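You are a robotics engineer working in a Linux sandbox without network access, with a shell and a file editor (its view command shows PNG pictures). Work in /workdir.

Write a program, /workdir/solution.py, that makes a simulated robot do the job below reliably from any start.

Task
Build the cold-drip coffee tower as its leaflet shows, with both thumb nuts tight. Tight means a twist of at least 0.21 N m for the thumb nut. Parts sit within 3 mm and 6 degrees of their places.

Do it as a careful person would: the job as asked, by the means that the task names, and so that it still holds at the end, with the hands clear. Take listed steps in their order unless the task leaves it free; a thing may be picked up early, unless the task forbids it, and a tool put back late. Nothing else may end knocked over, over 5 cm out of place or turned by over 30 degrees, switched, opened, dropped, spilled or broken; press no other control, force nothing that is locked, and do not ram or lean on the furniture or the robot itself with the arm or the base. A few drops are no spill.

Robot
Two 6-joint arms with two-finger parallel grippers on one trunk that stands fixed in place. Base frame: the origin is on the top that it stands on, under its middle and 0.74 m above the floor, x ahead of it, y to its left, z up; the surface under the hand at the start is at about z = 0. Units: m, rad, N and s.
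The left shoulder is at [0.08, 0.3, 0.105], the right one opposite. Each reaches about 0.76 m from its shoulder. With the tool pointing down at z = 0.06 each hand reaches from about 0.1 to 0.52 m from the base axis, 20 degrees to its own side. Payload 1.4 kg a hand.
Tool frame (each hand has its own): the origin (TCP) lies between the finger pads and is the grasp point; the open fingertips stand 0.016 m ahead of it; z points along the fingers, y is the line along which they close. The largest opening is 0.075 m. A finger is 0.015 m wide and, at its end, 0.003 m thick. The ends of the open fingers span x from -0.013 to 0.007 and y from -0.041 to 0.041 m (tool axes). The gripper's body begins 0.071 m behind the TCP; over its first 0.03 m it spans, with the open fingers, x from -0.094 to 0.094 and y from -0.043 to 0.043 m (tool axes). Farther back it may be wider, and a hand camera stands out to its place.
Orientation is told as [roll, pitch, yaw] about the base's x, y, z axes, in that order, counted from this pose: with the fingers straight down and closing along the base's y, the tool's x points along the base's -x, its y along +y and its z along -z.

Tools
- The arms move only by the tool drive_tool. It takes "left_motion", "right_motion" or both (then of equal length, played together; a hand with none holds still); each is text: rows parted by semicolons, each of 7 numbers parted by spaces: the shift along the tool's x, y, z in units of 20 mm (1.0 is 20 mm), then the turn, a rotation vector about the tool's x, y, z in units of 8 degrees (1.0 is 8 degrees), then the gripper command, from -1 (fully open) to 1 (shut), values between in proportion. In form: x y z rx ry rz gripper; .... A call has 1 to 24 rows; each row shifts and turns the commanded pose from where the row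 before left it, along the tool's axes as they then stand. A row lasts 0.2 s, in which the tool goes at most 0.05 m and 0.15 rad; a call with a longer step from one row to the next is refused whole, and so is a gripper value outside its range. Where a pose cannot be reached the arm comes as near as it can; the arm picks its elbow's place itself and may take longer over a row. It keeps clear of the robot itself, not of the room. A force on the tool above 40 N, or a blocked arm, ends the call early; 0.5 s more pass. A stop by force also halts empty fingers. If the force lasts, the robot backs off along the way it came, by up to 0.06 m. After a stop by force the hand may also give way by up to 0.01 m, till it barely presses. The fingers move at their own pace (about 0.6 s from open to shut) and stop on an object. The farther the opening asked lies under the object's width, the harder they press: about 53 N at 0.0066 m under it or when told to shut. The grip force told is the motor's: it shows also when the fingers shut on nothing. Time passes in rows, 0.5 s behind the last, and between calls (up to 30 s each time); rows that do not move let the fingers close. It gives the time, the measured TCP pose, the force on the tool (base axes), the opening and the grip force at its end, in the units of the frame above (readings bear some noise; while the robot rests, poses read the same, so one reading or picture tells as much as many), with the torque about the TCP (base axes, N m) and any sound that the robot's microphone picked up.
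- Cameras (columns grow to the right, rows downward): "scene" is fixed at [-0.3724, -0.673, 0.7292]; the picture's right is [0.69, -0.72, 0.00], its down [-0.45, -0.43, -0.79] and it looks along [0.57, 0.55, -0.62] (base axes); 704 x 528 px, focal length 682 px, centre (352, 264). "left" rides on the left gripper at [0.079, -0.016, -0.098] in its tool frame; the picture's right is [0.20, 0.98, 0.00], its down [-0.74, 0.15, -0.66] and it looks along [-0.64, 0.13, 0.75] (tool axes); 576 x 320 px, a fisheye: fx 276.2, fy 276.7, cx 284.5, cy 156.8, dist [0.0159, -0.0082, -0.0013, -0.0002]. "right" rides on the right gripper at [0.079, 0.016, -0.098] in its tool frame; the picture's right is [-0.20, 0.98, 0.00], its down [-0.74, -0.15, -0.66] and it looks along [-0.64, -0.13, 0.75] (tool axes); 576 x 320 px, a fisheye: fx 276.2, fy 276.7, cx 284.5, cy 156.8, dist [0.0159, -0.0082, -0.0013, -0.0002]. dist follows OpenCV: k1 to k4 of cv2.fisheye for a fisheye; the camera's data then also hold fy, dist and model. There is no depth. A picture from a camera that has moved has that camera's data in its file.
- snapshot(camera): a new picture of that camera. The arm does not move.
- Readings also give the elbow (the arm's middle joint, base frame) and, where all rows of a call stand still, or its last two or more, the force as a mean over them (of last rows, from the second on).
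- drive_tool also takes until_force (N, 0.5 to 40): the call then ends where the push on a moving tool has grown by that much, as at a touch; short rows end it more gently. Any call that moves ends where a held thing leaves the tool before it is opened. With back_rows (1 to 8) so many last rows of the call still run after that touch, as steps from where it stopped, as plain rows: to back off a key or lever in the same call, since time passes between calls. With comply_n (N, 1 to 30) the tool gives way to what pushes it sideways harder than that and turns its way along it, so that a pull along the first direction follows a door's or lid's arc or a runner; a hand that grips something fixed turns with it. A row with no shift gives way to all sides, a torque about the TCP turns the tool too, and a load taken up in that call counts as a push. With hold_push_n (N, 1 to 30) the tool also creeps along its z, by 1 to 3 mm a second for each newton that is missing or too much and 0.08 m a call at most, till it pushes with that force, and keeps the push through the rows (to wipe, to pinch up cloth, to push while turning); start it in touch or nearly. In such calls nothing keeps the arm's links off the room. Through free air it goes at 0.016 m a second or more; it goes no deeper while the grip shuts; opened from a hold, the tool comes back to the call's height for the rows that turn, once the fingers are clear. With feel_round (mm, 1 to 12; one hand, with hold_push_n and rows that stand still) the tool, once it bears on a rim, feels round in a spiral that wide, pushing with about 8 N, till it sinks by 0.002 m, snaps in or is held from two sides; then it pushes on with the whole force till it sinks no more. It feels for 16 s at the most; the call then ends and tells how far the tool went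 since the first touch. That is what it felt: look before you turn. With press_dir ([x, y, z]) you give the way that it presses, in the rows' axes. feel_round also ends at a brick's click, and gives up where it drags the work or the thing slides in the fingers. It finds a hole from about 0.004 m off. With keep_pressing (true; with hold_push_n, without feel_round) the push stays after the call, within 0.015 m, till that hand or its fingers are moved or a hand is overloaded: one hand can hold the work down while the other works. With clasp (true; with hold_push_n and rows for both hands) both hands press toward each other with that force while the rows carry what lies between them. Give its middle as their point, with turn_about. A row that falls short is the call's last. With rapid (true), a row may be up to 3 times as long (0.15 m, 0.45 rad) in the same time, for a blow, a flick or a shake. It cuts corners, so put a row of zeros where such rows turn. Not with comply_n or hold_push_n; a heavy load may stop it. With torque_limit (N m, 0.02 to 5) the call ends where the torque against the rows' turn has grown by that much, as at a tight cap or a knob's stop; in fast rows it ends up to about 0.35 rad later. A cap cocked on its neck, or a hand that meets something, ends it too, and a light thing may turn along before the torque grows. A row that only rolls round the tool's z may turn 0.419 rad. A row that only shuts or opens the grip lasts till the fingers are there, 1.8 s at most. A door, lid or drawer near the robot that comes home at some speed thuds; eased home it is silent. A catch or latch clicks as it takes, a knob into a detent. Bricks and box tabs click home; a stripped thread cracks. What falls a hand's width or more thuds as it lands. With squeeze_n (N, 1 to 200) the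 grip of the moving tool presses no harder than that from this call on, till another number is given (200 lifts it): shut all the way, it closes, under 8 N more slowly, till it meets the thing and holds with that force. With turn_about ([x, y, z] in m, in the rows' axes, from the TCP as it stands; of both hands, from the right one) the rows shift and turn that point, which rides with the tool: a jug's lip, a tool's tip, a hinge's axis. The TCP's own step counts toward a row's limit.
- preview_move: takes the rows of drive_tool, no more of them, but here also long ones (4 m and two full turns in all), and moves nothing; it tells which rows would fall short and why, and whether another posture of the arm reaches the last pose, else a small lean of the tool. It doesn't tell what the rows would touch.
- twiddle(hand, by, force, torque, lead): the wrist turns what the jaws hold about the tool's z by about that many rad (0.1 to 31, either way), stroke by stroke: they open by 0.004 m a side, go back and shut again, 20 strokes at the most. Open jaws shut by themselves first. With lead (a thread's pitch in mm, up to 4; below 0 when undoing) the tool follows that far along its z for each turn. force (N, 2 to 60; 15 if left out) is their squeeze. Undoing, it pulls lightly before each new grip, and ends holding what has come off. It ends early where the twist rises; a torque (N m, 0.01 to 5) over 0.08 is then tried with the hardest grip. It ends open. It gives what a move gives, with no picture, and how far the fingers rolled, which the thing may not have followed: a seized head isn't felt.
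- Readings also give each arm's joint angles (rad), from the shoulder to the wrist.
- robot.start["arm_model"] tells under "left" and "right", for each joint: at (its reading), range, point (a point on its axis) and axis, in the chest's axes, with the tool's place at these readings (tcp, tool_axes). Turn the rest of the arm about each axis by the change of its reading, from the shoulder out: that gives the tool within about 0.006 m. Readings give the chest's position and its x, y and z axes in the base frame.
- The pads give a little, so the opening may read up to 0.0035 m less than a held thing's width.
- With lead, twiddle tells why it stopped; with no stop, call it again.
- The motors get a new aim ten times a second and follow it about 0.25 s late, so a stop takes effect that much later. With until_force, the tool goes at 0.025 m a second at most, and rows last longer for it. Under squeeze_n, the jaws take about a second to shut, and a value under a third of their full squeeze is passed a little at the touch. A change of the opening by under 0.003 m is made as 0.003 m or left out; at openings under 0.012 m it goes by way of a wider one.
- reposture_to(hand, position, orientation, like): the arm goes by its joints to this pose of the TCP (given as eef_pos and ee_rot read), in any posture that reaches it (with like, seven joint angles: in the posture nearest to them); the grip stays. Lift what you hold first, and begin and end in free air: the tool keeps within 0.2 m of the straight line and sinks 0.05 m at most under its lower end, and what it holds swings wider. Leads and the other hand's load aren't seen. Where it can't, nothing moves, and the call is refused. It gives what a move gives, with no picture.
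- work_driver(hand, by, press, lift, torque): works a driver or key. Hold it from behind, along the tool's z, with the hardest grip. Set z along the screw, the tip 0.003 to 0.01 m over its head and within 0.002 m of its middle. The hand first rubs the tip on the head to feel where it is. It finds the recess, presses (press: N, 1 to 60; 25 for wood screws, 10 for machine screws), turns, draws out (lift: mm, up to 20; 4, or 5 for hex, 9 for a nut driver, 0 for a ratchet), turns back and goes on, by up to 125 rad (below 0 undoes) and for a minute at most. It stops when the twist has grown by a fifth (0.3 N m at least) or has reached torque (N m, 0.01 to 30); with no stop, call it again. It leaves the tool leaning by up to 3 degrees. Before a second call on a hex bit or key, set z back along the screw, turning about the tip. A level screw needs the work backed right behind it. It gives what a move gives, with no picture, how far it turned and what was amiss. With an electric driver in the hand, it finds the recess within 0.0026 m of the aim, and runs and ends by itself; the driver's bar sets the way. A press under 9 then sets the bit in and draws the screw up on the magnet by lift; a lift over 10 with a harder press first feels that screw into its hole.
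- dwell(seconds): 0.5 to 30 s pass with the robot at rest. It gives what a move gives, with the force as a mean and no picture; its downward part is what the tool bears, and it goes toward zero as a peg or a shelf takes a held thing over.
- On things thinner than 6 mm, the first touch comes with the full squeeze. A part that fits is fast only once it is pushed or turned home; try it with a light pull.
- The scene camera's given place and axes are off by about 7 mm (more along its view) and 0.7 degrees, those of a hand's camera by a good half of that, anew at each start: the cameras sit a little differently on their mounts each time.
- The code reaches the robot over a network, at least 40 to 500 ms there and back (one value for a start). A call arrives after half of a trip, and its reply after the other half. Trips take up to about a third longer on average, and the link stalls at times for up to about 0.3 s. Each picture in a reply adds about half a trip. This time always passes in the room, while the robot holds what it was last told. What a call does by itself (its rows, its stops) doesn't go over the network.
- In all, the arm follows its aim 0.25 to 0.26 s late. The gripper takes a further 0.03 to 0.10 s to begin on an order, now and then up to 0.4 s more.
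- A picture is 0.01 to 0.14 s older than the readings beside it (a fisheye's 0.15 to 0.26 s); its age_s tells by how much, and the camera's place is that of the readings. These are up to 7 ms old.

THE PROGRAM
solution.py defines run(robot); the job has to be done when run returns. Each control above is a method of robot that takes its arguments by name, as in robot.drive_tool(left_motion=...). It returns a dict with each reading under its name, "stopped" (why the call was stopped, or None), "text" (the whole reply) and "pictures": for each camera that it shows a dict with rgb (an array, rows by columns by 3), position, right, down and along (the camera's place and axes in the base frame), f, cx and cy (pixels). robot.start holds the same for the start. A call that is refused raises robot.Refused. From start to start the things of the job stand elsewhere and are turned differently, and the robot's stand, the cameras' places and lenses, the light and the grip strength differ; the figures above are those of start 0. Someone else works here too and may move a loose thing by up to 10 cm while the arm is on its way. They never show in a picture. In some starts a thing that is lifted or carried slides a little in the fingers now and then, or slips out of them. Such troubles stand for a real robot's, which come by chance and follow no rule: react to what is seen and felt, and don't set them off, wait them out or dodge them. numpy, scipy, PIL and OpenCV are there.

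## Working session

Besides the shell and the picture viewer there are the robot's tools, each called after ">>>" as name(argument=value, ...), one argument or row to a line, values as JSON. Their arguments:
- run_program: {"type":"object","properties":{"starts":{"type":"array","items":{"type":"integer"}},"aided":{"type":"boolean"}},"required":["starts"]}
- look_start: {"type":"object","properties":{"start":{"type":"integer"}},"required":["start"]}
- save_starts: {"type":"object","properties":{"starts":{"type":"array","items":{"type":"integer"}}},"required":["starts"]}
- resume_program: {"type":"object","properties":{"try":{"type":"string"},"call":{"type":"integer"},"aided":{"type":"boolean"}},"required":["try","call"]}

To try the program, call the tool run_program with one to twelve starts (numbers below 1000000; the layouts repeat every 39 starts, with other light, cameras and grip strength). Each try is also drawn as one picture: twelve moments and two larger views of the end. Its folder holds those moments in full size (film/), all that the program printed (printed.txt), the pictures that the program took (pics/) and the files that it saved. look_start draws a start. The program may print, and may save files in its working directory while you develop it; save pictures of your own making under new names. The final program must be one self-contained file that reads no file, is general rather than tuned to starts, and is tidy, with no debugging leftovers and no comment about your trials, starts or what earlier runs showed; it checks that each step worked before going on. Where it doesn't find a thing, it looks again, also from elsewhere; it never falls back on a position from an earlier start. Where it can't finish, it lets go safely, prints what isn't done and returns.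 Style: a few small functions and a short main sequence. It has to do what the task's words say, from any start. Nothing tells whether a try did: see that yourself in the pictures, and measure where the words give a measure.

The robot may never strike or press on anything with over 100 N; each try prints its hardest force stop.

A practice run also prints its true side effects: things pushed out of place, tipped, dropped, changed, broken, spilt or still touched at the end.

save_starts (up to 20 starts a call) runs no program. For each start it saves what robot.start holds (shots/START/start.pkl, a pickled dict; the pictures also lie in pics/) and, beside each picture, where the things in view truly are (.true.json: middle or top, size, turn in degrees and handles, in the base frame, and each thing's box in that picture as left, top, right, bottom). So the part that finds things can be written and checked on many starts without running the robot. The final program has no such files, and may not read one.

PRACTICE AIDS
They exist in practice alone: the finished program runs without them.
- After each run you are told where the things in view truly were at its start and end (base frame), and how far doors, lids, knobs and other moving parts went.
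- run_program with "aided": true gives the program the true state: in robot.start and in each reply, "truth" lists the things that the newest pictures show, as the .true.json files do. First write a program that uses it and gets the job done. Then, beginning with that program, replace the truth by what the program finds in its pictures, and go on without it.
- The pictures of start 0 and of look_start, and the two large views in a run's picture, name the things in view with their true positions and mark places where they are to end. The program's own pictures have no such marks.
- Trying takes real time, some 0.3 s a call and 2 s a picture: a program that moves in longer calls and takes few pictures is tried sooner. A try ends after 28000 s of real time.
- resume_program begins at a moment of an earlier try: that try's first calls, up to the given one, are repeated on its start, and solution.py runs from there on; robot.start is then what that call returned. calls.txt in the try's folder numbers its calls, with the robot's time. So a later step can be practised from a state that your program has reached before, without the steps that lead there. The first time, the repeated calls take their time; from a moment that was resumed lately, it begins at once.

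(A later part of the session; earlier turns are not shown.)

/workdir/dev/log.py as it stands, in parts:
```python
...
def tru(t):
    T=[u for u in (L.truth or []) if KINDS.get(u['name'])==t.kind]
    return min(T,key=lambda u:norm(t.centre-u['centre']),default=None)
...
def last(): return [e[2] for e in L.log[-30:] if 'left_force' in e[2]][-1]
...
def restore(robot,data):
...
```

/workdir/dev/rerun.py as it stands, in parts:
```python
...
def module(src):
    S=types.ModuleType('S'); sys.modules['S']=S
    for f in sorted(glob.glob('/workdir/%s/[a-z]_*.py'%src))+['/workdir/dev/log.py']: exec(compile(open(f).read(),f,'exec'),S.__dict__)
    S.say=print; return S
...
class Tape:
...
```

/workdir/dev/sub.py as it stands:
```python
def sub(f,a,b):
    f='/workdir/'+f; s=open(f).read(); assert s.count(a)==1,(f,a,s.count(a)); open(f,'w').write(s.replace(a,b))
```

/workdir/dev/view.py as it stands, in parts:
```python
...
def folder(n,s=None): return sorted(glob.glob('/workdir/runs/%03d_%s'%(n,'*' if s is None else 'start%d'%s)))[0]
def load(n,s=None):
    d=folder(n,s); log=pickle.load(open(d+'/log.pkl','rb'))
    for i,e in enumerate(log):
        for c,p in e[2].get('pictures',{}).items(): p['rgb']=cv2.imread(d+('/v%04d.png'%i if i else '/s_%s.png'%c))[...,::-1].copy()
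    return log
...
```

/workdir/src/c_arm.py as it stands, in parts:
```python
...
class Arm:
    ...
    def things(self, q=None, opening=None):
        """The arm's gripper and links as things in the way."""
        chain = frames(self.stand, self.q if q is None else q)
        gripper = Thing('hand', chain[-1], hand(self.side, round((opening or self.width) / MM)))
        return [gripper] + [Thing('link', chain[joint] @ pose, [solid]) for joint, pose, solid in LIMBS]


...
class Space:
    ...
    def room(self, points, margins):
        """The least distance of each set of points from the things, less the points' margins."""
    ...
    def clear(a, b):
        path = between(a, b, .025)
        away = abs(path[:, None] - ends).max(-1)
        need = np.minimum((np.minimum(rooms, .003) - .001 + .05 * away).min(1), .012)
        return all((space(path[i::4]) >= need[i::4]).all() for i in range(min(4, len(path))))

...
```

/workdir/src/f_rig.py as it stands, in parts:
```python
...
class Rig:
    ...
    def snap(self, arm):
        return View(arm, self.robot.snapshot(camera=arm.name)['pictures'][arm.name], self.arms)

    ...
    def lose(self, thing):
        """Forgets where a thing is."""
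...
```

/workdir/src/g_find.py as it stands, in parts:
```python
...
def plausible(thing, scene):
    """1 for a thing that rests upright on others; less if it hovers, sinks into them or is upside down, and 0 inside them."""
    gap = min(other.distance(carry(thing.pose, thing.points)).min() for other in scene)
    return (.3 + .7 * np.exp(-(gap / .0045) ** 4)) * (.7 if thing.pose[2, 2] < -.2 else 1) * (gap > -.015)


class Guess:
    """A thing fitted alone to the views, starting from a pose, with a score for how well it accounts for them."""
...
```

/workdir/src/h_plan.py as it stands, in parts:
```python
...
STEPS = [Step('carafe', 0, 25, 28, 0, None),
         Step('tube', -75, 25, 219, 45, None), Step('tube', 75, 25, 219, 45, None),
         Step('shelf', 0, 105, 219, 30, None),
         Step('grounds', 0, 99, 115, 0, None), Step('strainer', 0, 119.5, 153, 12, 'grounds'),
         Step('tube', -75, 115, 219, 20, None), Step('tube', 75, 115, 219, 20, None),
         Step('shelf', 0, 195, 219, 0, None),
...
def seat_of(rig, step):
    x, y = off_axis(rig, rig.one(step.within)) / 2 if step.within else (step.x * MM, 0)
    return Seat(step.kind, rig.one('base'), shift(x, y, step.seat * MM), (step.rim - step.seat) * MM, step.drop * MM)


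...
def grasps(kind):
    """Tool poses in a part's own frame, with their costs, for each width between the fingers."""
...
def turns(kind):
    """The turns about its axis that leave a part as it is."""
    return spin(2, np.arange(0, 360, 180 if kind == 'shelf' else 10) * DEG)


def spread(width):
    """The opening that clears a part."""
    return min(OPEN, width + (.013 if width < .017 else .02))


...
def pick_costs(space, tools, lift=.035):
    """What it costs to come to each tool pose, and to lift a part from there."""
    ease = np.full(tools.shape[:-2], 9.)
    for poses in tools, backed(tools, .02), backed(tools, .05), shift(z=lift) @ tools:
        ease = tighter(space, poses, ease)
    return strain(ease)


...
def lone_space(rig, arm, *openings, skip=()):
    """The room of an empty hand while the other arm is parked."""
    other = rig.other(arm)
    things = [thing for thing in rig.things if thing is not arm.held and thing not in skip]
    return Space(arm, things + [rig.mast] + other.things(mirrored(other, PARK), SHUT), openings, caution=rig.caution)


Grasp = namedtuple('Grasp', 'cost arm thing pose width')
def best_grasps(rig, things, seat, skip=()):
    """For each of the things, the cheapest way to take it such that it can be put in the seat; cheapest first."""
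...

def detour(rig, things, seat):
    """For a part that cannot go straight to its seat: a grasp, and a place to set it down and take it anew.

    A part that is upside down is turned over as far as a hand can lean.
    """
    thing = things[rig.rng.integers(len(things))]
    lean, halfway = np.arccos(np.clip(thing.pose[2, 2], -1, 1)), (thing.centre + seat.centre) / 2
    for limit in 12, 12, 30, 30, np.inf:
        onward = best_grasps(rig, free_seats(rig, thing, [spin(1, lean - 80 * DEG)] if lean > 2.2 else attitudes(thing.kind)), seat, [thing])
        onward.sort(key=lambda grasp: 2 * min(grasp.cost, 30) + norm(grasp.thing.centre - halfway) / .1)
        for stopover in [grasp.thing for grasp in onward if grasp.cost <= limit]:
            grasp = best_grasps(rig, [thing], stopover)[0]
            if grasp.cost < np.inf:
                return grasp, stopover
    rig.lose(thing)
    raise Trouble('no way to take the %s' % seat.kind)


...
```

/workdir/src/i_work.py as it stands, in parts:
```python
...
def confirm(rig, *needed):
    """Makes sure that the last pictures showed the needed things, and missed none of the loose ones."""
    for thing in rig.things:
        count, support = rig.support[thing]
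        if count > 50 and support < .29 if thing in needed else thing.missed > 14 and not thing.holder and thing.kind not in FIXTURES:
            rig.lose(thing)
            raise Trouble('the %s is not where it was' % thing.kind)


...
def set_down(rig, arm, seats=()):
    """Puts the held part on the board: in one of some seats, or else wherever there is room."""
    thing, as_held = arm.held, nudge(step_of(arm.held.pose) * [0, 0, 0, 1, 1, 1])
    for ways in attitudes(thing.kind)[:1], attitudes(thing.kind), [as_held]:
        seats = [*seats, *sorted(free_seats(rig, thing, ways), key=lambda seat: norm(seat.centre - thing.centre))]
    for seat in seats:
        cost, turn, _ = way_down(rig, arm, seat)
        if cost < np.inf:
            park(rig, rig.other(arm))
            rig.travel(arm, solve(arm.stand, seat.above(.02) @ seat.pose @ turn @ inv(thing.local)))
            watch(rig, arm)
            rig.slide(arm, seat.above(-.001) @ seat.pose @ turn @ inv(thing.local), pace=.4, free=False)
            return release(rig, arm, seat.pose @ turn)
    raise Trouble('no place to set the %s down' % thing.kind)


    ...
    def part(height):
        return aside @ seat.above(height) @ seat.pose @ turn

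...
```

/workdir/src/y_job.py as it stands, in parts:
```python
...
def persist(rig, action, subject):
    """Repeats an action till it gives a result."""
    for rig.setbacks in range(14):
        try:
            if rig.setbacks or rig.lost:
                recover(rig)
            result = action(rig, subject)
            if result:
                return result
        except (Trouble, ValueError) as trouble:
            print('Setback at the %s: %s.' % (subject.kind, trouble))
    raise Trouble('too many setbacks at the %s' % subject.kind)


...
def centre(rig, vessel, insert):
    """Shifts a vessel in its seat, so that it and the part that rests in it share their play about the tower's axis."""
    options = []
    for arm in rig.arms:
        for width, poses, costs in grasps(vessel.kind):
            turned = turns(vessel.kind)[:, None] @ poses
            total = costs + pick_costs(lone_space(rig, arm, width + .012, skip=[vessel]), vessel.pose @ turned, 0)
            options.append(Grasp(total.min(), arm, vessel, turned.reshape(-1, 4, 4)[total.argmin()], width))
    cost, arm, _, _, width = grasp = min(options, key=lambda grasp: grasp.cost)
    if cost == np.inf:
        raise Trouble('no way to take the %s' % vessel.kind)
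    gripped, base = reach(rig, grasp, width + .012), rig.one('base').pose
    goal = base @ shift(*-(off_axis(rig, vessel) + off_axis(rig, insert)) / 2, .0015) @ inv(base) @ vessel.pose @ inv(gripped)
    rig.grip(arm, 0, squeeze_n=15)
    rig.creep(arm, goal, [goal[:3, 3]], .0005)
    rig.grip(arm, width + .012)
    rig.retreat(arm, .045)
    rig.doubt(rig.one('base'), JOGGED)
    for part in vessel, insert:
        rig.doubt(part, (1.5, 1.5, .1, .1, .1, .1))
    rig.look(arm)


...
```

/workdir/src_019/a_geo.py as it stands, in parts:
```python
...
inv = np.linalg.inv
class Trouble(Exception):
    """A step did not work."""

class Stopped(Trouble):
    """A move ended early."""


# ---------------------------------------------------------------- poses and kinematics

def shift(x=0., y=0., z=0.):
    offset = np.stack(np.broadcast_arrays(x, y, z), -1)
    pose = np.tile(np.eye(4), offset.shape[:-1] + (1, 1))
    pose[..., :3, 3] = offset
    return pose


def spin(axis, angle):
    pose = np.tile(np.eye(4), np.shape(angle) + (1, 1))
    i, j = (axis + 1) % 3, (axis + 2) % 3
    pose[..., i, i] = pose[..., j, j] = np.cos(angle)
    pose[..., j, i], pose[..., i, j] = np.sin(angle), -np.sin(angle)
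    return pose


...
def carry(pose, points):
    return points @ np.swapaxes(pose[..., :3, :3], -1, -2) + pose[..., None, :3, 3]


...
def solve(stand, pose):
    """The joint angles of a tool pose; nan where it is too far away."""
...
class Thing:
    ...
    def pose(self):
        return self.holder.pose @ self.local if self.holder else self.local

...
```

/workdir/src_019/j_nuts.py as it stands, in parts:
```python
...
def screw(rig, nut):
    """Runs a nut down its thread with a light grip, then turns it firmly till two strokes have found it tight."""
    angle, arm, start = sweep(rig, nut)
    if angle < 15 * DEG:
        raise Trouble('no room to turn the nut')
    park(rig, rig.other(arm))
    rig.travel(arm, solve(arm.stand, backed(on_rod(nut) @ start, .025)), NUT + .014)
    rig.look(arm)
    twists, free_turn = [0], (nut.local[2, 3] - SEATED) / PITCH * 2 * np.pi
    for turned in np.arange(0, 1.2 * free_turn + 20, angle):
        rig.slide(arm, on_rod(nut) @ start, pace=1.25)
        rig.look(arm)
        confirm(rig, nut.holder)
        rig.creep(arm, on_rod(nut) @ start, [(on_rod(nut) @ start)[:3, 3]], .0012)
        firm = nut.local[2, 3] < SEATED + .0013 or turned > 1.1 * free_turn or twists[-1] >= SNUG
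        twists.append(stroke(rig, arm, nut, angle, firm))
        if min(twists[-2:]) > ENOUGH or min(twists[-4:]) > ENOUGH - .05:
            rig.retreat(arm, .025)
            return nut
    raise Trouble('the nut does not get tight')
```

```bash
cd /workdir; cat dev/cases.py dev/rerun.py dev/log.py; cat dev/full.py; ls dev
```

```text
# replays runs and stores the state at each call of track, with its pictures' numbers and the truth
import sys,re,os; sys.path.insert(0,'/workdir/dev')
from rerun import *
def encode(S,root):
    memo={}
    def enc(o):
        if isinstance(o,(S.Arm,S.Thing,S.Rig)):
            if id(o) not in memo:
                memo[id(o)]=[type(o).__name__,None]; memo[id(o)][1]={k:enc(v) for k,v in vars(o).items() if k not in('solids','points','middle','robot','guesses','found')}
            return ('@',id(o))
        if isinstance(o,S.Grasp): return ('G',[enc(x) for x in o])
        if isinstance(o,(list,tuple)): return ('L',[enc(x) for x in o])
        if isinstance(o,dict): return ('D',[(enc(k),enc(v)) for k,v in o.items()])
        return o
    return enc(root),memo,0
if __name__=='__main__':
  for a in sys.argv[1:]:
    run,s=map(int,a.split(':')); S=module('src_%03d'%run); S.say=lambda *a:0; S.print=lambda *a:0; real=S.track
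    def track(rig,thing,pivot,*arms):
        i=S.L.i; pickle.dump(encode(S,[rig,[thing,pivot,list(arms)]]),open('/workdir/cases/%03d_%d_%04d.pkl'%(run,s,i),'wb')); real(rig,thing,pivot,*arms)
    S.track=track
    txt=open(folder(run,s)+'/out.txt').read(); ck={int(b):int(a) for a,b in re.findall(r'\[(\d+) t.*CHECKPOINT (\d+)',txt)}
    for k in sorted(ck):
        if k in (10,12,15): continue
        try: rerun(S,run,s,ck.get(k+1,ck[k]+40))
        except Exception as e: print(a,k,repr(e))
    print(a,'done',flush=True)
# exact replay of a logged run from a checkpoint with the code of that run (src_NNN); stops at a call and hands over the live state
import sys,types,glob,pickle,numpy as np,cv2
sys.path.insert(0,'/workdir/dev')
from view import sheet,folder
np.set_printoptions(precision=4,suppress=True,linewidth=200)
def module(src):
    S=types.ModuleType('S'); sys.modules['S']=S
    for f in sorted(glob.glob('/workdir/%s/[a-z]_*.py'%src))+['/workdir/dev/log.py']: exec(compile(open(f).read(),f,'exec'),S.__dict__)
    S.say=print; return S
class Halt(BaseException): pass
class Tape:
    class Refused(Exception): pass
    def __init__(s,d,i,stop,hook): s.d,s.i,s.stop,s.hook=d,i,stop,hook; s.log=pickle.load(open(d+'/log.pkl','rb')); s.truth=None; s.off=None
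    def __getattr__(s,name):
        def call(**k):
            s.i+=1
            if s.i>s.stop: raise Halt
            n,kk,r,_=s.log[s.i]; assert n==name,(s.i,n,name)
            if kk!=k and not s.off: s.off=s.i; print('differs from',s.i)
            s.truth=r.get('truth',s.truth)
            if s.hook: s.hook(s.i,name,k,r)
            return dict(r,pictures={c:dict(p,rgb=cv2.imread(s.d+'/v%04d.png'%s.i)[...,::-1].copy()) for c,p in r.get('pictures',{}).items()})
        return call
def rerun(S,n,s,stop,hook=None,box=None):
    "runs till the call after `stop` is about to be made; gives the rig and the frames' locals"
    d=folder(n,s); data=max([c for c in (pickle.load(open(f,'rb')) for f in glob.glob(d+'/ck_*.pkl')) if c[2]<stop],key=lambda c:c[2])
    tape=S.L=Tape(d,data[2],stop,hook); rig,parts=S.restore(tape,data); todo=list(parts)
    if box is not None: box.append(rig)
    try:
        for step in S.STEPS:
            part=todo.pop(0)[1] if todo else S.persist(rig,S.mount,step)
            if step.kind=='nut': todo.pop(0) if todo else S.persist(rig,S.screw,part)
    except Halt:
        tb=sys.exc_info()[2]; F={}
        while tb: F[tb.tb_frame.f_code.co_name]=dict(tb.tb_frame.f_locals); tb=tb.tb_next
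        return rig,F
def overlay(S,v,things,scene,k=6,at=None,r=45,gam=.8):
    v.locate(); o=S.Outline(v,things,scene); o.search(4); m=cv2.resize((255*(v.rgb/255.)**gam).astype('u1'),None,fx=k,fy=k,interpolation=cv2.INTER_CUBIC)
    good=((o.strength*np.exp(-o.found**2)).sum(1)>.15)
    for p,g in zip(o.pixels,good): cv2.circle(m,tuple(((p+.5)*k*16-8).round().astype(int)),20,(0,255,0) if g else (255,0,0),-1,cv2.LINE_AA,4)
    if at is not None:
        c=(v.pixels(np.array([at]))[0]*k).astype(int).clip(-200,3600); r*=k; m=np.pad(m,((r+900,r+1900),(r+900,r+900),(0,0)))[c[1]+900:c[1]+900+2*r,c[0]+900:c[0]+900+2*r]
    return np.ascontiguousarray(m[::-1,::-1])
def watch_looks(S,f):
    "calls f(rig,views,call) after each absorb"
    real=S.Rig.absorb
    def absorb(rig,views,*a):
        real(rig,views,*a); f(rig,views,rig.robot.i)
    S.Rig.absorb=absorb


import pickle, time, traceback, json, os
CAP=[2900]
class Logged:
    """dev only: logs every call and keeps the pictures"""
    def __init__(s,robot):
        s.robot=robot; s.start=robot.start; s.Refused=robot.Refused; s.truth=robot.start.get('truth'); s.t0=time.time()
        s.log=[('start',{},dict(robot.start,pictures={c:dict(p,rgb=None) for c,p in robot.start.get('pictures',{}).items()}),None)]; s.out=open('out.txt','w'); s.clock=0
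        for c,p in robot.start.get('pictures',{}).items(): cv2.imwrite('s_%s.png'%c,p['rgb'][...,::-1])
    def say(s,*a): print('[%d t=%.0f r=%.0f]'%(len(s.log)-1,s.clock,time.time()-s.t0),*a,file=s.out,flush=True)
    def __getattr__(s,name):
        def call(**k):
            if s.clock>CAP[0]: raise TimeoutError('dev cap')
            r=getattr(s.robot,name)(**k); s.truth=r.get('truth',s.truth); s.clock=r.get('clock',s.clock)
            for c,p in r.get('pictures',{}).items(): cv2.imwrite('v%04d.png'%len(s.log),p['rgb'][...,::-1])
            s.log.append((name,k,dict(r,pictures={c:dict(p,rgb=None) for c,p in r.get('pictures',{}).items()}),None))
            ex=[l for l in r['text'].split('\n') if l and not l.startswith(('left_','right_','chest','clock','taken','left joints allow','right joints allow','head pan'))]
            if ex: s.say('   #',name,ex)
            return r
        return call
    def save(s): pickle.dump(s.log,open('log.pkl','wb'))
KINDS={'tower base':'base','coffee carafe':'carafe','spacer tube':'tube','tower shelf':'shelf','grounds cylinder':'grounds','coffee strainer':'strainer','water flask':'flask','flask lid':'lid','thumb nut':'nut','blue work board':'board','coffee tower leaflet':'leaflet'}
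def true_things(truth):
    out=[]
    for t in truth:
        if t['name'] not in KINDS: continue
        k=KINDS[t['name']]; yaw=t['yaw']*DEG+(np.pi/2 if k in('board','leaflet') else 0)
        out.append(Thing(k,shift(*t['centre'])@spin(2,yaw)@shift(z=-t['size'][2]/2))); out[-1].truth=t
    return out
def mmdeg(p): return (step_of(p)/np.repeat([MM,DEG],3)).round(1).tolist()
def tru(t):
    T=[u for u in (L.truth or []) if KINDS.get(u['name'])==t.kind]
    return min(T,key=lambda u:norm(t.centre-u['centre']),default=None)
def tdiff(t):
    "estimate less truth"
    u=tru(t)
    if not u or t.kind in('board','leaflet'): return ''
    return 'err%s tilt %.1f/%s'%(((t.centre-u['centre'])/MM).round(1),np.degrees(np.arccos(min(1,t.pose[2,2]))),u['tilt'])+(' yaw %.1f/%s'%(np.degrees(np.arctan2(t.pose[1,0],t.pose[0,0])),u['yaw']) if t.kind in('base','shelf') else '')
def toff(rig,t):
    u,b=tru(t),tru(rig.one('base'))
    return 'true%s'%((rig.one('base').pose[:3,:2].T@(np.array(u['centre'])-b['centre']))/MM).round(1) if u and b else ''
FOCUS=[None]
def last(): return [e[2] for e in L.log[-30:] if 'left_force' in e[2]][-1]
def trace():
    G=globals()
    def wrap(owner,name,after,before=None):
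        f=getattr(owner,name) if owner else G[name]
        def g(*a,**k):
            n=len(L.log)
            if before: before(*a,**k)
            r=f(*a,**k)
            if after: after(r,len(L.log)-n,*a,**k)
            return r
        setattr(owner,name,g) if owner else G.__setitem__(name,g)
    def looked(r,n,rig,*arms,**k):
        t=FOCUS[0]; b=rig.one('base'); s=lambda t:'%d/%.2f'%rig.support.get(t,(0,0))
        if t is None: return
        rel=inv(b.pose)@t.pose; near=abs(rel[1,3])<.02 and abs(rel[0,3])<.1
        say('  look',''.join(a.name[0] for a in arms),t.kind,s(t),tdiff(t),*(('| at',(rel[:3,3]/MM).round(1),'lean',(rel[:2,2]/DEG).round(1),'yaw %.1f'%np.degrees(np.arctan(rel[1,0]/rel[0,0])) if t.kind=='shelf' else '','| base',s(b),tdiff(b)) if near else ()),
            *['MISS %s %.0f %s'%(x.kind,x.missed,s(x)) for x in rig.things if x.missed>4 and x.kind not in FIXTURES])
    def stroked(r,n,rig,arm,nut,*a,**k):
        e=[e[2] for e in L.log[-n:-1] if e[0]=='drive_tool'][-1]; u=tru(nut) or {}; b=tru(nut.holder) or {}
        say('  STROKE %.0f'%np.degrees(rig.turned),'firm' if a[1] else 'free','z %.2f'%(nut.local[2,3]/MM),'w',e[arm.name+'_gripper_width'],e[arm.name+'_grasp_force'],'F',e[arm.name+'_force'],'M',e[arm.name+'_wrist_torque'][2],'before: nut',u.get('centre'),u.get('yaw'),'base',b.get('centre'),b.get('yaw'),b.get('tilt'),'TW',(np.array(rig.twists[1:])*100).round().astype(int).tolist() if a[1] else '')
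    def stock(r,n,rig,*a): say('STOCK lost',[t.kind for t in rig.lost],'; '.join('%s %.2f%s %s'%(t.kind,rig.support.get(t,(0,0))[1],'?'*int(t.unclear),tdiff(t)) for t in rig.things))
    wrap(Rig,'look',looked)
    wrap(Rig,'creep',lambda r,n,rig,arm,goal,pts,tol:say('  creep',n,'miss',((carry(arm.pose@inv(goal),np.array(pts))-pts)/MM).round(1).tolist()))
    wrap(Rig,'slide',lambda r,n,rig,arm,goal,**k:say('  slide miss',((arm.pose-goal)[:3,3]/MM).round(1),'F',last()[arm.name+'_force']))
    wrap(Rig,'grip',lambda r,n,rig,arm,o,**k:say('  grip',arm.name[0],'%.1f -> %.1f'%(o/MM,arm.width/MM),last()[arm.name+'_grasp_force']))
    wrap(Rig,'lose',None,lambda rig,t:say('LOSE',t.kind,t.missed,rig.support.get(t),tdiff(t)))
    wrap(None,'take',lambda r,n,rig,g:say('  held off plan',mmdeg(g.thing.local@g.pose)),lambda rig,g:(FOCUS.__setitem__(0,g.thing),say('TAKE',g.thing.kind,g.arm.name,'cost %.1f'%g.cost,'at',g.pose[:3,3]/MM,'t %.0f'%np.degrees(np.arccos(-g.pose[2,2])))))
    wrap(None,'enter',lambda r,n,*a:say(' ENTERED',r),lambda rig,arm,seat,turn,drop,*a:say(' ENTER',seat.kind,'drop',drop))
    wrap(None,'release',None,lambda rig,arm,pose:say(' RELEASE off',mmdeg(inv(pose)@arm.held.pose)))
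    wrap(None,'set_down',None,lambda *a:say('SET DOWN'))
    wrap(None,'inspect',lambda r,n,rig,t:say(' INSPECTED',t.kind,tdiff(t)),lambda rig,t:say('INSPECT',t.kind,tdiff(t)))
    wrap(None,'sweep',lambda r,n,*a:say(' SWEEP %.0f'%np.degrees(r[0]),r[1].name,'t %.0f'%np.degrees(np.arccos(-r[2][2,2]))))
    wrap(None,'stroke',stroked); wrap(None,'search',stock)
    if 'centre' in G: wrap(None,'centre',lambda r,n,rig,v,i:say(' CENTRED',*['%s %s %s'%(t.kind,(off_axis(rig,t)/MM).round(1),toff(rig,t)) for t in (v,i)]),lambda rig,v,i:(FOCUS.__setitem__(0,v),say('CENTRE',*['%s %s %s'%(t.kind,(off_axis(rig,t)/MM).round(1),toff(rig,t)) for t in (v,i)])))
    wrap(None,'recover',None,lambda rig:say('RECOVER',rig.setbacks))
    wrap(None,'review',lambda r,n,rig,parts:say('REVIEW',r,'; '.join('%s %s m%.0f'%(p.kind,((p.local[:3,3]/MM)-[s.x,0,s.seat]).round(1),p.missed) for s,p in parts.items())))
    def persisted(r,n,rig,action,subject):
        PARTS.append((action.__name__,r)); say('DONE',action.__name__,subject.kind,'setbacks',rig.setbacks,tdiff(r),(r.local[:3,3]/MM).round(1)); checkpoint(rig,len(PARTS))
    wrap(None,'persist',persisted); wrap(None,'take_stock',lambda r,n,rig:checkpoint(rig,0))
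    G['print']=lambda *a,**k:(PRINT(*a,**k),k or say('PRINT',*a,traceback.format_exc() if isinstance(__import__('sys').exc_info()[1],ValueError) else ''))
PARTS=[]; PRINT=print
def checkpoint(rig,tag):
    memo={}
    def enc(o):
        if isinstance(o,(Arm,Thing,Rig)):
            if id(o) not in memo:
                memo[id(o)]=[type(o).__name__,None]; memo[id(o)][1]={k:enc(v) for k,v in vars(o).items() if k not in('solids','points','middle','robot','guesses','found')}
            return ('@',id(o))
        if isinstance(o,Grasp): return ('G',[enc(x) for x in o])
        if isinstance(o,(list,tuple)): return ('L',[enc(x) for x in o])
        if isinstance(o,dict): return ('D',[(enc(k),enc(v)) for k,v in o.items()])
        return o
    root=enc([rig,PARTS]); pickle.dump((root,memo,len(L.log)-1),open('ck_%s.pkl'%tag,'wb')); say('CHECKPOINT',tag,'cpu %.0f'%time.process_time(),'MB',__import__('resource').getrusage(0).ru_maxrss//1024); L.save()
def restore(robot,data):
    root,memo,_=data; objs={i:object.__new__(globals()[c]) for i,(c,_) in memo.items()}
    def dec(o):
        if not isinstance(o,tuple): return o
        return objs[o[1]] if o[0]=='@' else Grasp(*map(dec,o[1])) if o[0]=='G' else [dec(x) for x in o[1]] if o[0]=='L' else {dec(k):dec(v) for k,v in o[1]}
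    for i,(c,v) in memo.items():
        if c in('Thing','Seat'): Thing.__init__(objs[i],v['kind'],None)
        vars(objs[i]).update({k:dec(x) for k,x in v.items()})
    rig,parts=dec(root); rig.robot=robot; rig.support={k:tuple(v) for k,v in rig.support.items()}; return rig,parts
def resumed(data):
    "makes run() go on from a checkpoint"
    G=globals(); rig,parts=restore(L,data); real,todo=G['persist'],list(parts); PARTS.extend(parts)
    Rig.__init__=lambda self,robot:vars(self).update(vars(rig)); G['take_stock']=lambda rig:None
    G['persist']=lambda *a:todo.pop(0)[1] if todo else real(*a)
main=final=run
def run(robot):
    global say, L
    np.set_printoptions(precision=4,suppress=True,linewidth=200)
    L=Logged(robot); say=L.say
    try: trace(); main(L)
    except Exception: say(traceback.format_exc()); PRINT('CRASH')
    L.save()

atlook.py
ba.py
cal0.py
carve.py
cases.py
dettest.py
dims.py
drift.py
dumpt.py
dumpv.py
e1.py
e2.py
e3.py
e4.py
entries.py
errmodel.py
errs.py
fake.py
fliptest.py
full.py
jumps.py
kin.py
layouts.py
leadfit.py
leads.py
leant.py
lg.sh
log.py
mot0.py
oor.py
oor2.py
plantest.py
prof.py
rel.py
replay.py
rerun.py
seat.py
shadow.py
show.py
st.sh
strokes.py
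sub.py
survey_opt.py
sweeps.py
sweeptab.py
tints.py
tracktest.py
vantest.py
view.py
x1.py
x19.py
x2.py
x3.py
x4.py
x5.py
```

```bash
cd /workdir; cat dev/plantest.py dev/errs.py; cat /tmp/c18.txt /tmp/c19.txt; ls cases | cut -d_ -f1,2 | sort | uniq -c; du -sh cases; df -h . | tail -1; ps aux | grep cases.py | head
```

```text
import sys; sys.path.insert(0,'/workdir/dev')
from layouts import *
def setup(n):
    st=pickle.load(open('/workdir/shots/%d/start.pkl'%n,'rb')); rig=S.Rig(types.SimpleNamespace(start=st))
    try:
        T,E=pickle.load(open('/workdir/found/%d.pkl'%n,'rb'))
        for x,e in zip(rig.arms,E): x.errors=e; x.correct()
        for k,p in T: t=S.Thing(k,p); t.rested=p; rig.doubt(t,[1]*6)
    except FileNotFoundError:
        for t in S.true_things(truth(n)):
            if t.kind=='board': t.local[2,3]=0
            if t.truth['tilt']>1 and t.kind!='board': t.local[2,3]=max(t.local[2,3],.01)
            t.rested=t.pose; rig.doubt(t,[1]*6)
        for a in rig.arms: a.errors[S.STAND][4]=-.016; a.correct()
    return rig
def tag(g): return '%s%.1f t%d%s'%(g.arm.name[0].upper(),g.cost,round(np.degrees(np.arctan2(np.hypot(*g.pose[:2,2])*np.sign(-g.pose[2,0]),-g.pose[2,2]))),' ring' if g.width<.017 else '')
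if __name__=='__main__':
  for n in map(int,sys.argv[1:]):
    rig=setup(n); base=rig.one('base'); out=[]; t0=time.time()
    for step in S.STEPS:
        seat=S.seat_of(rig,step); txt=step.kind[:2]+' '
        for k in range(3):
            loose=[t for t in rig.things if t.kind==step.kind and not t.holder]; g=S.best_grasps(rig,loose,seat)[0]; t=g.thing
            if g.cost<np.inf: txt+=tag(g); break
            try: g,spot=S.detour(rig,loose,seat); txt+='RELAY(%s %.0f) '%(tag(g),np.degrees(np.arccos(spot.pose[2,2]))); g.thing.local=spot.pose
            except S.Trouble: txt+='XXXX'; break
        t.holder=base; t.local=seat.local
        if step.kind=='nut': a,arm,T=S.sweep(rig,t); txt+=' sw%s%d t%d'%(arm.name[0],np.degrees(a),np.degrees(np.arccos(-T[2,2]))); t.local=S.shift(z=-.008)@t.local
        out.append(txt)
    print(n,'%.0fs'%(time.time()-t0),'|'.join(out),flush=True)
# true lateral errors of the middle parts against the tower's axis (from the tubes), and the base's travel
import sys,pickle,numpy as np,glob
for d in sorted(glob.glob('/workdir/runs/%s_start*'%sys.argv[1])):
    log=pickle.load(open(d+'/log.pkl','rb')); last={}; track=[]
    for i,e in enumerate(log):
        T=e[2].get('truth') or []
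        for t in T:
            if t['name']=='tower base': track.append((i,np.array(t['centre']),t['yaw'],t['tilt']))
        if i>len(log)-40:
            for t in T: last[t['name'],round(t['centre'][2]/.03),round(t['centre'][0]/.1),round(t['centre'][1]/.1)]=t
    by=lambda n:np.array([t['centre'] for k,t in last.items() if k[0]==n])
    sh=by('tower shelf'); lo,hi=sh[sh[:,2].argmin()],sh[sh[:,2].argmax()]; b=by('tower base')[-1]
    ax=(hi-lo)/np.linalg.norm(hi-lo) if track[-1][3]>0 else np.array([0,0,1.]); o=lo if track[-1][3]>0 else b
    s=''
    for n in 'coffee carafe','grounds cylinder','coffee strainer','water flask','flask lid':
        p=by(n)[-1]-o; s+=' %s %.1f/%d'%(n.split()[n[0] in 'cwf'][:4],1e3*np.linalg.norm(p-ax*(p@ax)),[t for k,t in last.items() if k[0]==n][-1]['tilt'])
    jumps=[(b[0],int(1e3*np.linalg.norm(a[1]-b[1])),b[2]-a[2]) for a,b in zip(track,track[1:]) if np.linalg.norm(a[1]-b[1])>.0025 or abs(a[2]-b[2])>1.5]
    print(d[-7:],s,'| base tilt',track[0][3],track[-1][3],'jumps',jumps)
18:40 done
19:78 done
     75 018_40
     23 018_48
     64 019_78
     20 019_83
43M	cases
/dev/vda        252G   10G   72G  13% /
agent     6540  0.0  0.0   4324  2664 ?        S    16:03   0:00 grep cases.py
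```

```bash
cd /workdir; cat dev/sub.py; cat > /tmp/e1.py <<'EOF'
import sys; sys.path.insert(0,'/workdir/dev')
from sub import sub
sub('src/a_geo.py','''class Stopped(Trouble):
    """A move ended early."""
''','''class Stopped(Trouble):
    """A move ended early."""


class Cramped(Trouble):
    """There is too little room for a step."""
''')
sub('src/h_plan.py','''def detour(rig, things, seat):''','''def easiest_grasp(rig, thing):
    """The cheapest way to get barely open fingers round a part."""
    options = []
    for arm in rig.arms:
        for width, poses, costs in grasps(thing.kind):
            turned = turns(thing.kind)[:, None] @ poses
            total = costs + pick_costs(lone_space(rig, arm, width + .012, skip=[thing]), thing.pose @ turned, 0)
            options.append(Grasp(total.min(), arm, thing, turned.reshape(-1, 4, 4)[total.argmin()], width))
    return min(options, key=lambda grasp: grasp.cost)


def detour(rig, things, seat):''')
sub('src/h_plan.py','''    thing = things[rig.rng.integers(len(things))]
    lean, halfway''','''    within_reach = [thing for thing in things if easiest_grasp(rig, thing).cost < np.inf]
    thing = rig.rng.choice(within_reach or things)
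    lean, halfway''')
sub('src/h_plan.py','''    for limit in 12, 12, 30, 30, np.inf:
''','''    for limit in (12, 12, 30, 30, np.inf) if within_reach else ():
''')
sub('src/h_plan.py','''    rig.lose(thing)
    raise Trouble('no way to take the %s' % seat.kind)''','''    if rig.caution < .5:
        rig.lose(thing)
    raise Cramped('no way to take the %s' % seat.kind)''')
sub('src/y_job.py','''    options = []
    for arm in rig.arms:
        for width, poses, costs in grasps(vessel.kind):
            turned = turns(vessel.kind)[:, None] @ poses
            total = costs + pick_costs(lone_space(rig, arm, width + .012, skip=[vessel]), vessel.pose @ turned, 0)
            options.append(Grasp(total.min(), arm, vessel, turned.reshape(-1, 4, 4)[total.argmin()], width))
    cost, arm, _, _, width = grasp = min(options, key=lambda grasp: grasp.cost)
''','''    cost, arm, _, _, width = grasp = easiest_grasp(rig, vessel)
''')
sub('src/y_job.py','''    """Repeats an action till it gives a result."""
    for rig.setbacks''','''    """Repeats an action till it gives a result, with narrower margins where it lacks room."""
    rig.caution = 1.
    for rig.setbacks''')
sub('src/y_job.py','''            print('Setback at the %s: %s.' % (subject.kind, trouble))
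    raise''','''            print('Setback at the %s: %s.' % (subject.kind, trouble))
            rig.caution = max(0, rig.caution - .3 * isinstance(trouble, Cramped))
    raise''')
sub('src/j_nuts.py','''raise Trouble('no room to turn the nut')''','''raise Cramped('no room to turn the nut')''')
sub('src/i_work.py','''raise Trouble('no place to set the %s down' % thing.kind)''','''raise Cramped('no place to set the %s down' % thing.kind)''')
EOF
python /tmp/e1.py; cat > /tmp/t85.py <<'EOF'
import sys,time; sys.path.insert(0,'/workdir/dev')
from rerun import *
S=module('src'); d=folder(19,85); data=pickle.load(open(d+'/ck_11.pkl','rb')); tape=S.L=Tape(d,data[2],99999,None)
for c in 1,.7,.4,.1:
    rig,parts=S.restore(tape,data); rig.caution=c; step=S.STEPS[10]; seat=S.seat_of(rig,step); t0=time.time()
    P=[t for t in rig.things if t.kind=='nut' and not t.holder]
    g=S.best_grasps(rig,P,seat)[0]; e=S.easiest_grasp(rig,P[0]); print(c,P[0].centre,'direct',g.cost,'easiest',e.cost,e.arm.name,'%.0fs'%(time.time()-t0))
    if g.cost==np.inf:
        try: g,s=S.detour(rig,P,seat); print('detour',g.cost,s.centre,'%.0fs'%(time.time()-t0))
        except S.Trouble as x: print(x,'%.0fs'%(time.time()-t0)); continue
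    T=g.thing.pose@g.pose; print(g.arm.name,T[:3,2],g.pose[:3,3],S.solve(g.arm.stand,T))
EOF
export OMP_NUM_THREADS=1 OPENBLAS_NUM_THREADS=1; python /tmp/t85.py
```

```text
def sub(f,a,b):
    f='/workdir/'+f; s=open(f).read(); assert s.count(a)==1,(f,a,s.count(a)); open(f,'w').write(s.replace(a,b))
1 [ 0.1767 -0.2485  0.0185] direct inf easiest inf left 4s
no way to take the nut 6s
0.7 [ 0.1767 -0.2485  0.0185] direct inf easiest inf left 3s
no way to take the nut 5s
0.4 [ 0.1767 -0.2485  0.0185] direct inf easiest 3.539976674762806 right 4s
no way to take the nut 386s
0.1 [ 0.1767 -0.2485  0.0185] direct 4.467706214539176 easiest 2.650220517831098 right 3s
left [-0.2296 -0.7308 -0.6428] [0.0082 0.0014 0.0187] [-1.2443  0.6652  1.525   0.1866  0.4831  0.4237]
```

```bash
cd /workdir; cat > /tmp/e2.py <<'EOF'
import sys; sys.path.insert(0,'/workdir/dev')
from sub import sub
sub('src/h_plan.py','''def easiest_grasp(rig, thing):
    """The cheapest way to get barely open fingers round a part."""''','''def easiest_grasp(rig, thing, in_place=False):
    """The cheapest way to take a part, or only to get barely open fingers round it where it is to stay."""''')
sub('src/h_plan.py','''            total = costs + pick_costs(lone_space(rig, arm, width + .012, skip=[thing]), thing.pose @ turned, 0)
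''','''            space = lone_space(rig, arm, width + .012, skip=[thing]) if in_place else lone_space(rig, arm, spread(width))
            total = costs + pick_costs(space, thing.pose @ turned, 0 if in_place else .035)
''')
sub('src/y_job.py','easiest_grasp(rig, vessel)','easiest_grasp(rig, vessel, True)')
EOF
python /tmp/e2.py; export OMP_NUM_THREADS=1 OPENBLAS_NUM_THREADS=1; sed -i 's/for c in 1,.7,.4,.1:/for c in .4,.25,.1,0:/' /tmp/t85.py; timeout 500 python /tmp/t85.py; cat /tmp/c18.txt /tmp/c19.txt
```

```text
0.4 [ 0.1767 -0.2485  0.0185] direct inf easiest inf left 4s
no way to take the nut 5s
0.25 [ 0.1767 -0.2485  0.0185] direct inf easiest 3.501280748135196 right 3s
detour 5.089482852132206 [ 0.1965 -0.0056  0.0181] 28s
right [-0.2566  0.0335 -0.9659] [ 0.0006 -0.0015  0.0229] [ 0.1946 -0.0707  2.3502  1.1247 -0.0871  0.313 ]
0.1 [ 0.1767 -0.2485  0.0185] direct 4.467706214539176 easiest 2.9677416458182657 right 3s
left [-0.2296 -0.7308 -0.6428] [0.0082 0.0014 0.0187] [-1.2443  0.6652  1.525   0.1866  0.4831  0.4237]
0 [ 0.1767 -0.2485  0.0185] direct 3.9650905697365184 easiest 2.6781383264175647 right 3s
left [-0.2296 -0.7308 -0.6428] [0.0082 0.0014 0.0172] [-1.2443  0.6673  1.5277  0.1817  0.483   0.4237]
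18:40 done
18:48 done
18:55 done
19:78 done
19:83 done
19:91 done
19:93 done
```

```bash
cd /workdir; cat > /tmp/e3.py <<'EOF'
import sys; sys.path.insert(0,'/workdir/dev')
from sub import sub
sub('src/h_plan.py','if rig.caution < .5:','if not rig.caution:')
sub('src/y_job.py','rig.caution - .3 * isinstance','rig.caution - .25 * isinstance')
EOF
python /tmp/e3.py; cat dev/tracktest.py | head -30; cat dev/jumps.py | head -30; cat dev/lg.sh; ls cases | cut -d_ -f1,2 | sort | uniq -c
```

```text
import sys; sys.path.insert(0,'/workdir/dev')
from rerun import *
S=module(sys.argv[1])
class L: pass
S.L=L
for f in sorted(glob.glob('cases/t_*.pkl')):
    rig,t,pivot,views,L.truth=pickle.load(open(f,'rb'))
    scene=[e for e in rig.things+rig.fixed if e is not t]
    g=S.Guess(t.kind,t.pose,views,scene); print(f,t.kind,len(views),'prior',S.tdiff(t))
    sh=lambda g:'sup %.2f expl %.0f %s'%(g.support,1e6*S.explained(views,g.thing,scene),S.tdiff(g.thing))
    print('   here',sh(g))
    if g.support<.42:
        swings=pivot@S.spin(1,np.array([0,-.2,.2,-.4,.4]))@S.inv(pivot)@t.pose
        tries=[S.Guess(t.kind,S.shift(z=z)@p,views,scene) for z in np.arange(-.042,.03,.007) for p in swings]
        for x in sorted(tries,key=lambda g:-g.support)[:3]: print('   sup ',sh(x))
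        for x in sorted(tries,key=lambda g:-g.support*S.explained(views,g.thing,scene))[:2]: print('   sco ',sh(x))
# sudden changes of (estimate - truth) between consecutive looks at the same part
import sys,re,glob,numpy as np
for d in sorted(sum([glob.glob('/workdir/runs/%s_start*'%r) for r in sys.argv[1:]],[])):
    last=None; held=False
    for l in open(d+'/out.txt'):
        if 'TAKE' in l or 'CENTRE' in l or 'DONE' in l: last=None; held=False
        if re.search(r'grip . 0.0 ->',l): held=True
        if 'RELEASE' in l: held='rel'
        m=re.match(r'\[(\d+) .*look (\w+) (\w+) (\d+)/([\d.]+) err\[([^\]]*)\] tilt ([\d.]+)/(\d+)',l)
        if m:
            e=np.array(m[6].split(),float)
            if last is not None and int(m[4])>10 and (np.linalg.norm(e-last[0])>5 or abs(float(m[7])-int(m[8]))>9) and not (m[3]=='nut' and last[2]): print(d[-11:],m[1],m[2],m[3],held,last[1],'->',m[4],m[5],(e-last[0]).round(),'tilt',m[7],m[8])
            if int(m[4])>10: last=e,m[5],'| at' in l
#!/bin/sh
# lg.sh run start from to
awk -v a=$3 -v b=$4 '{n=substr($1,2)+0} n>=a && n<=b' /workdir/runs/$1_start$2/out.txt | sed 's/ t=[0-9]* r=[0-9]*//; s/np.True_/T/; s/np.False_/F/; s/False/F/g; s/True/T/g; s/[,()]//g; s/  */ /g; s/\[ /[/g; s/; the commanded pose is now the measured one//' | cut -c1-${5:-190}
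     75 018_40
     62 018_48
     82 018_55
      4 018_56
     64 019_78
     27 019_83
     26 019_85
     58 019_91
     59 019_93
```

```bash
cd /workdir; cat > dev/trackall.py <<'EOF'
# for each stored case of track: the fit from the prior and from all tries, with the truth
import sys,os; sys.path.insert(0,'/workdir/dev')
from rerun import *
S=module(sys.argv[1]); out=sys.argv[2]; os.makedirs(out,exist_ok=True); tapes={}
def load(f):
    run,s,i=map(int,os.path.basename(f)[:-4].split('_'))
    if (run,s) not in tapes: tapes.clear(); tapes[run,s]=Tape(folder(run,s),i,99999,None)
    tape=S.L=tapes[run,s]; tape.i=i; rig,(thing,pivot,arms)=S.restore(tape,pickle.load(open(f,'rb'))); rig.caution=1
    views=[]; T=[]
    for a in arms: views.append(rig.snap(a)); T+=tape.truth
    tape.truth=T
    return rig,thing,pivot,views
def err(t):
    u=S.tru(t)
    return np.r_[(t.centre-u['centre'])*1e3,np.degrees(np.arccos(min(1,t.pose[2,2])))-u['tilt']] if u else np.full(4,np.nan)
if __name__=='__main__':
  fit=S.fit; last=[None]
  def spy(*a): r=fit(*a); last[0]=list(r[1].values())[0]; return r
  S.fit=spy
  for f in sorted(sum([glob.glob('/workdir/cases/%s*.pkl'%p) for p in sys.argv[3:]],[])):
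    o=out+'/'+os.path.basename(f)
    if os.path.exists(o): continue
    try: rig,thing,pivot,views=load(f)
    except Exception as e: print(f,repr(e)); continue
    scene=[e for e in rig.things+rig.fixed if e is not thing]
    def rec(pose):
        last[0]=(0,0,0); g=S.Guess(thing.kind,pose,views,scene)
        return dict(n=last[0][0],col=last[0][1],sharp=last[0][2],sup=g.support,area=g.area,views=len(g.views),err=err(g.thing),pose=g.thing.pose,plaus=S.plausible(g.thing,scene),
                    dz=abs(S.carry(g.thing.pose,thing.points)-S.carry(thing.pose,thing.points))[:,2].mean())
    here=rec(thing.pose); tries=[]
    if here['views'] and here['sup']<.45:
        swings=pivot@S.spin(1,np.array([0,-.2,.2,-.4,.4]))@S.inv(pivot)@thing.pose
        tries=[rec(S.shift(z=z)@p) for z in np.arange(-.042,.03,.007) for p in swings]
    pickle.dump(dict(kind=thing.kind,held=thing.holder is not None,prior=err(thing),pose=thing.pose,pivot=pivot,here=here,tries=tries,arms=len(views)),open(o,'wb'))
EOF
export OMP_NUM_THREADS=1 OPENBLAS_NUM_THREADS=1; time python dev/trackall.py src_019 /workdir/tk0 019_83 019_78; sleep 400; cat /tmp/c18.txt /tmp/c19.txt
```

```text
18:40 done
18:48 done
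18:55 done
18:56 done
18:59 done
18:61 done
19:78 done
19:83 done
19:91 done
19:93 done
19:85 done
19:86 done
real	1m1.420s
user	0m41.634s
sys	0m0.160s
```

```bash
cd /workdir; export OMP_NUM_THREADS=1 OPENBLAS_NUM_THREADS=1; timeout 560 python dev/trackall.py src_019 /workdir/tk0 018 019; cat /tmp/c18.txt /tmp/c19.txt | wc -l; ls tk0 | wc -l; ls cases | wc -l
```

```text
16
831
1051
```

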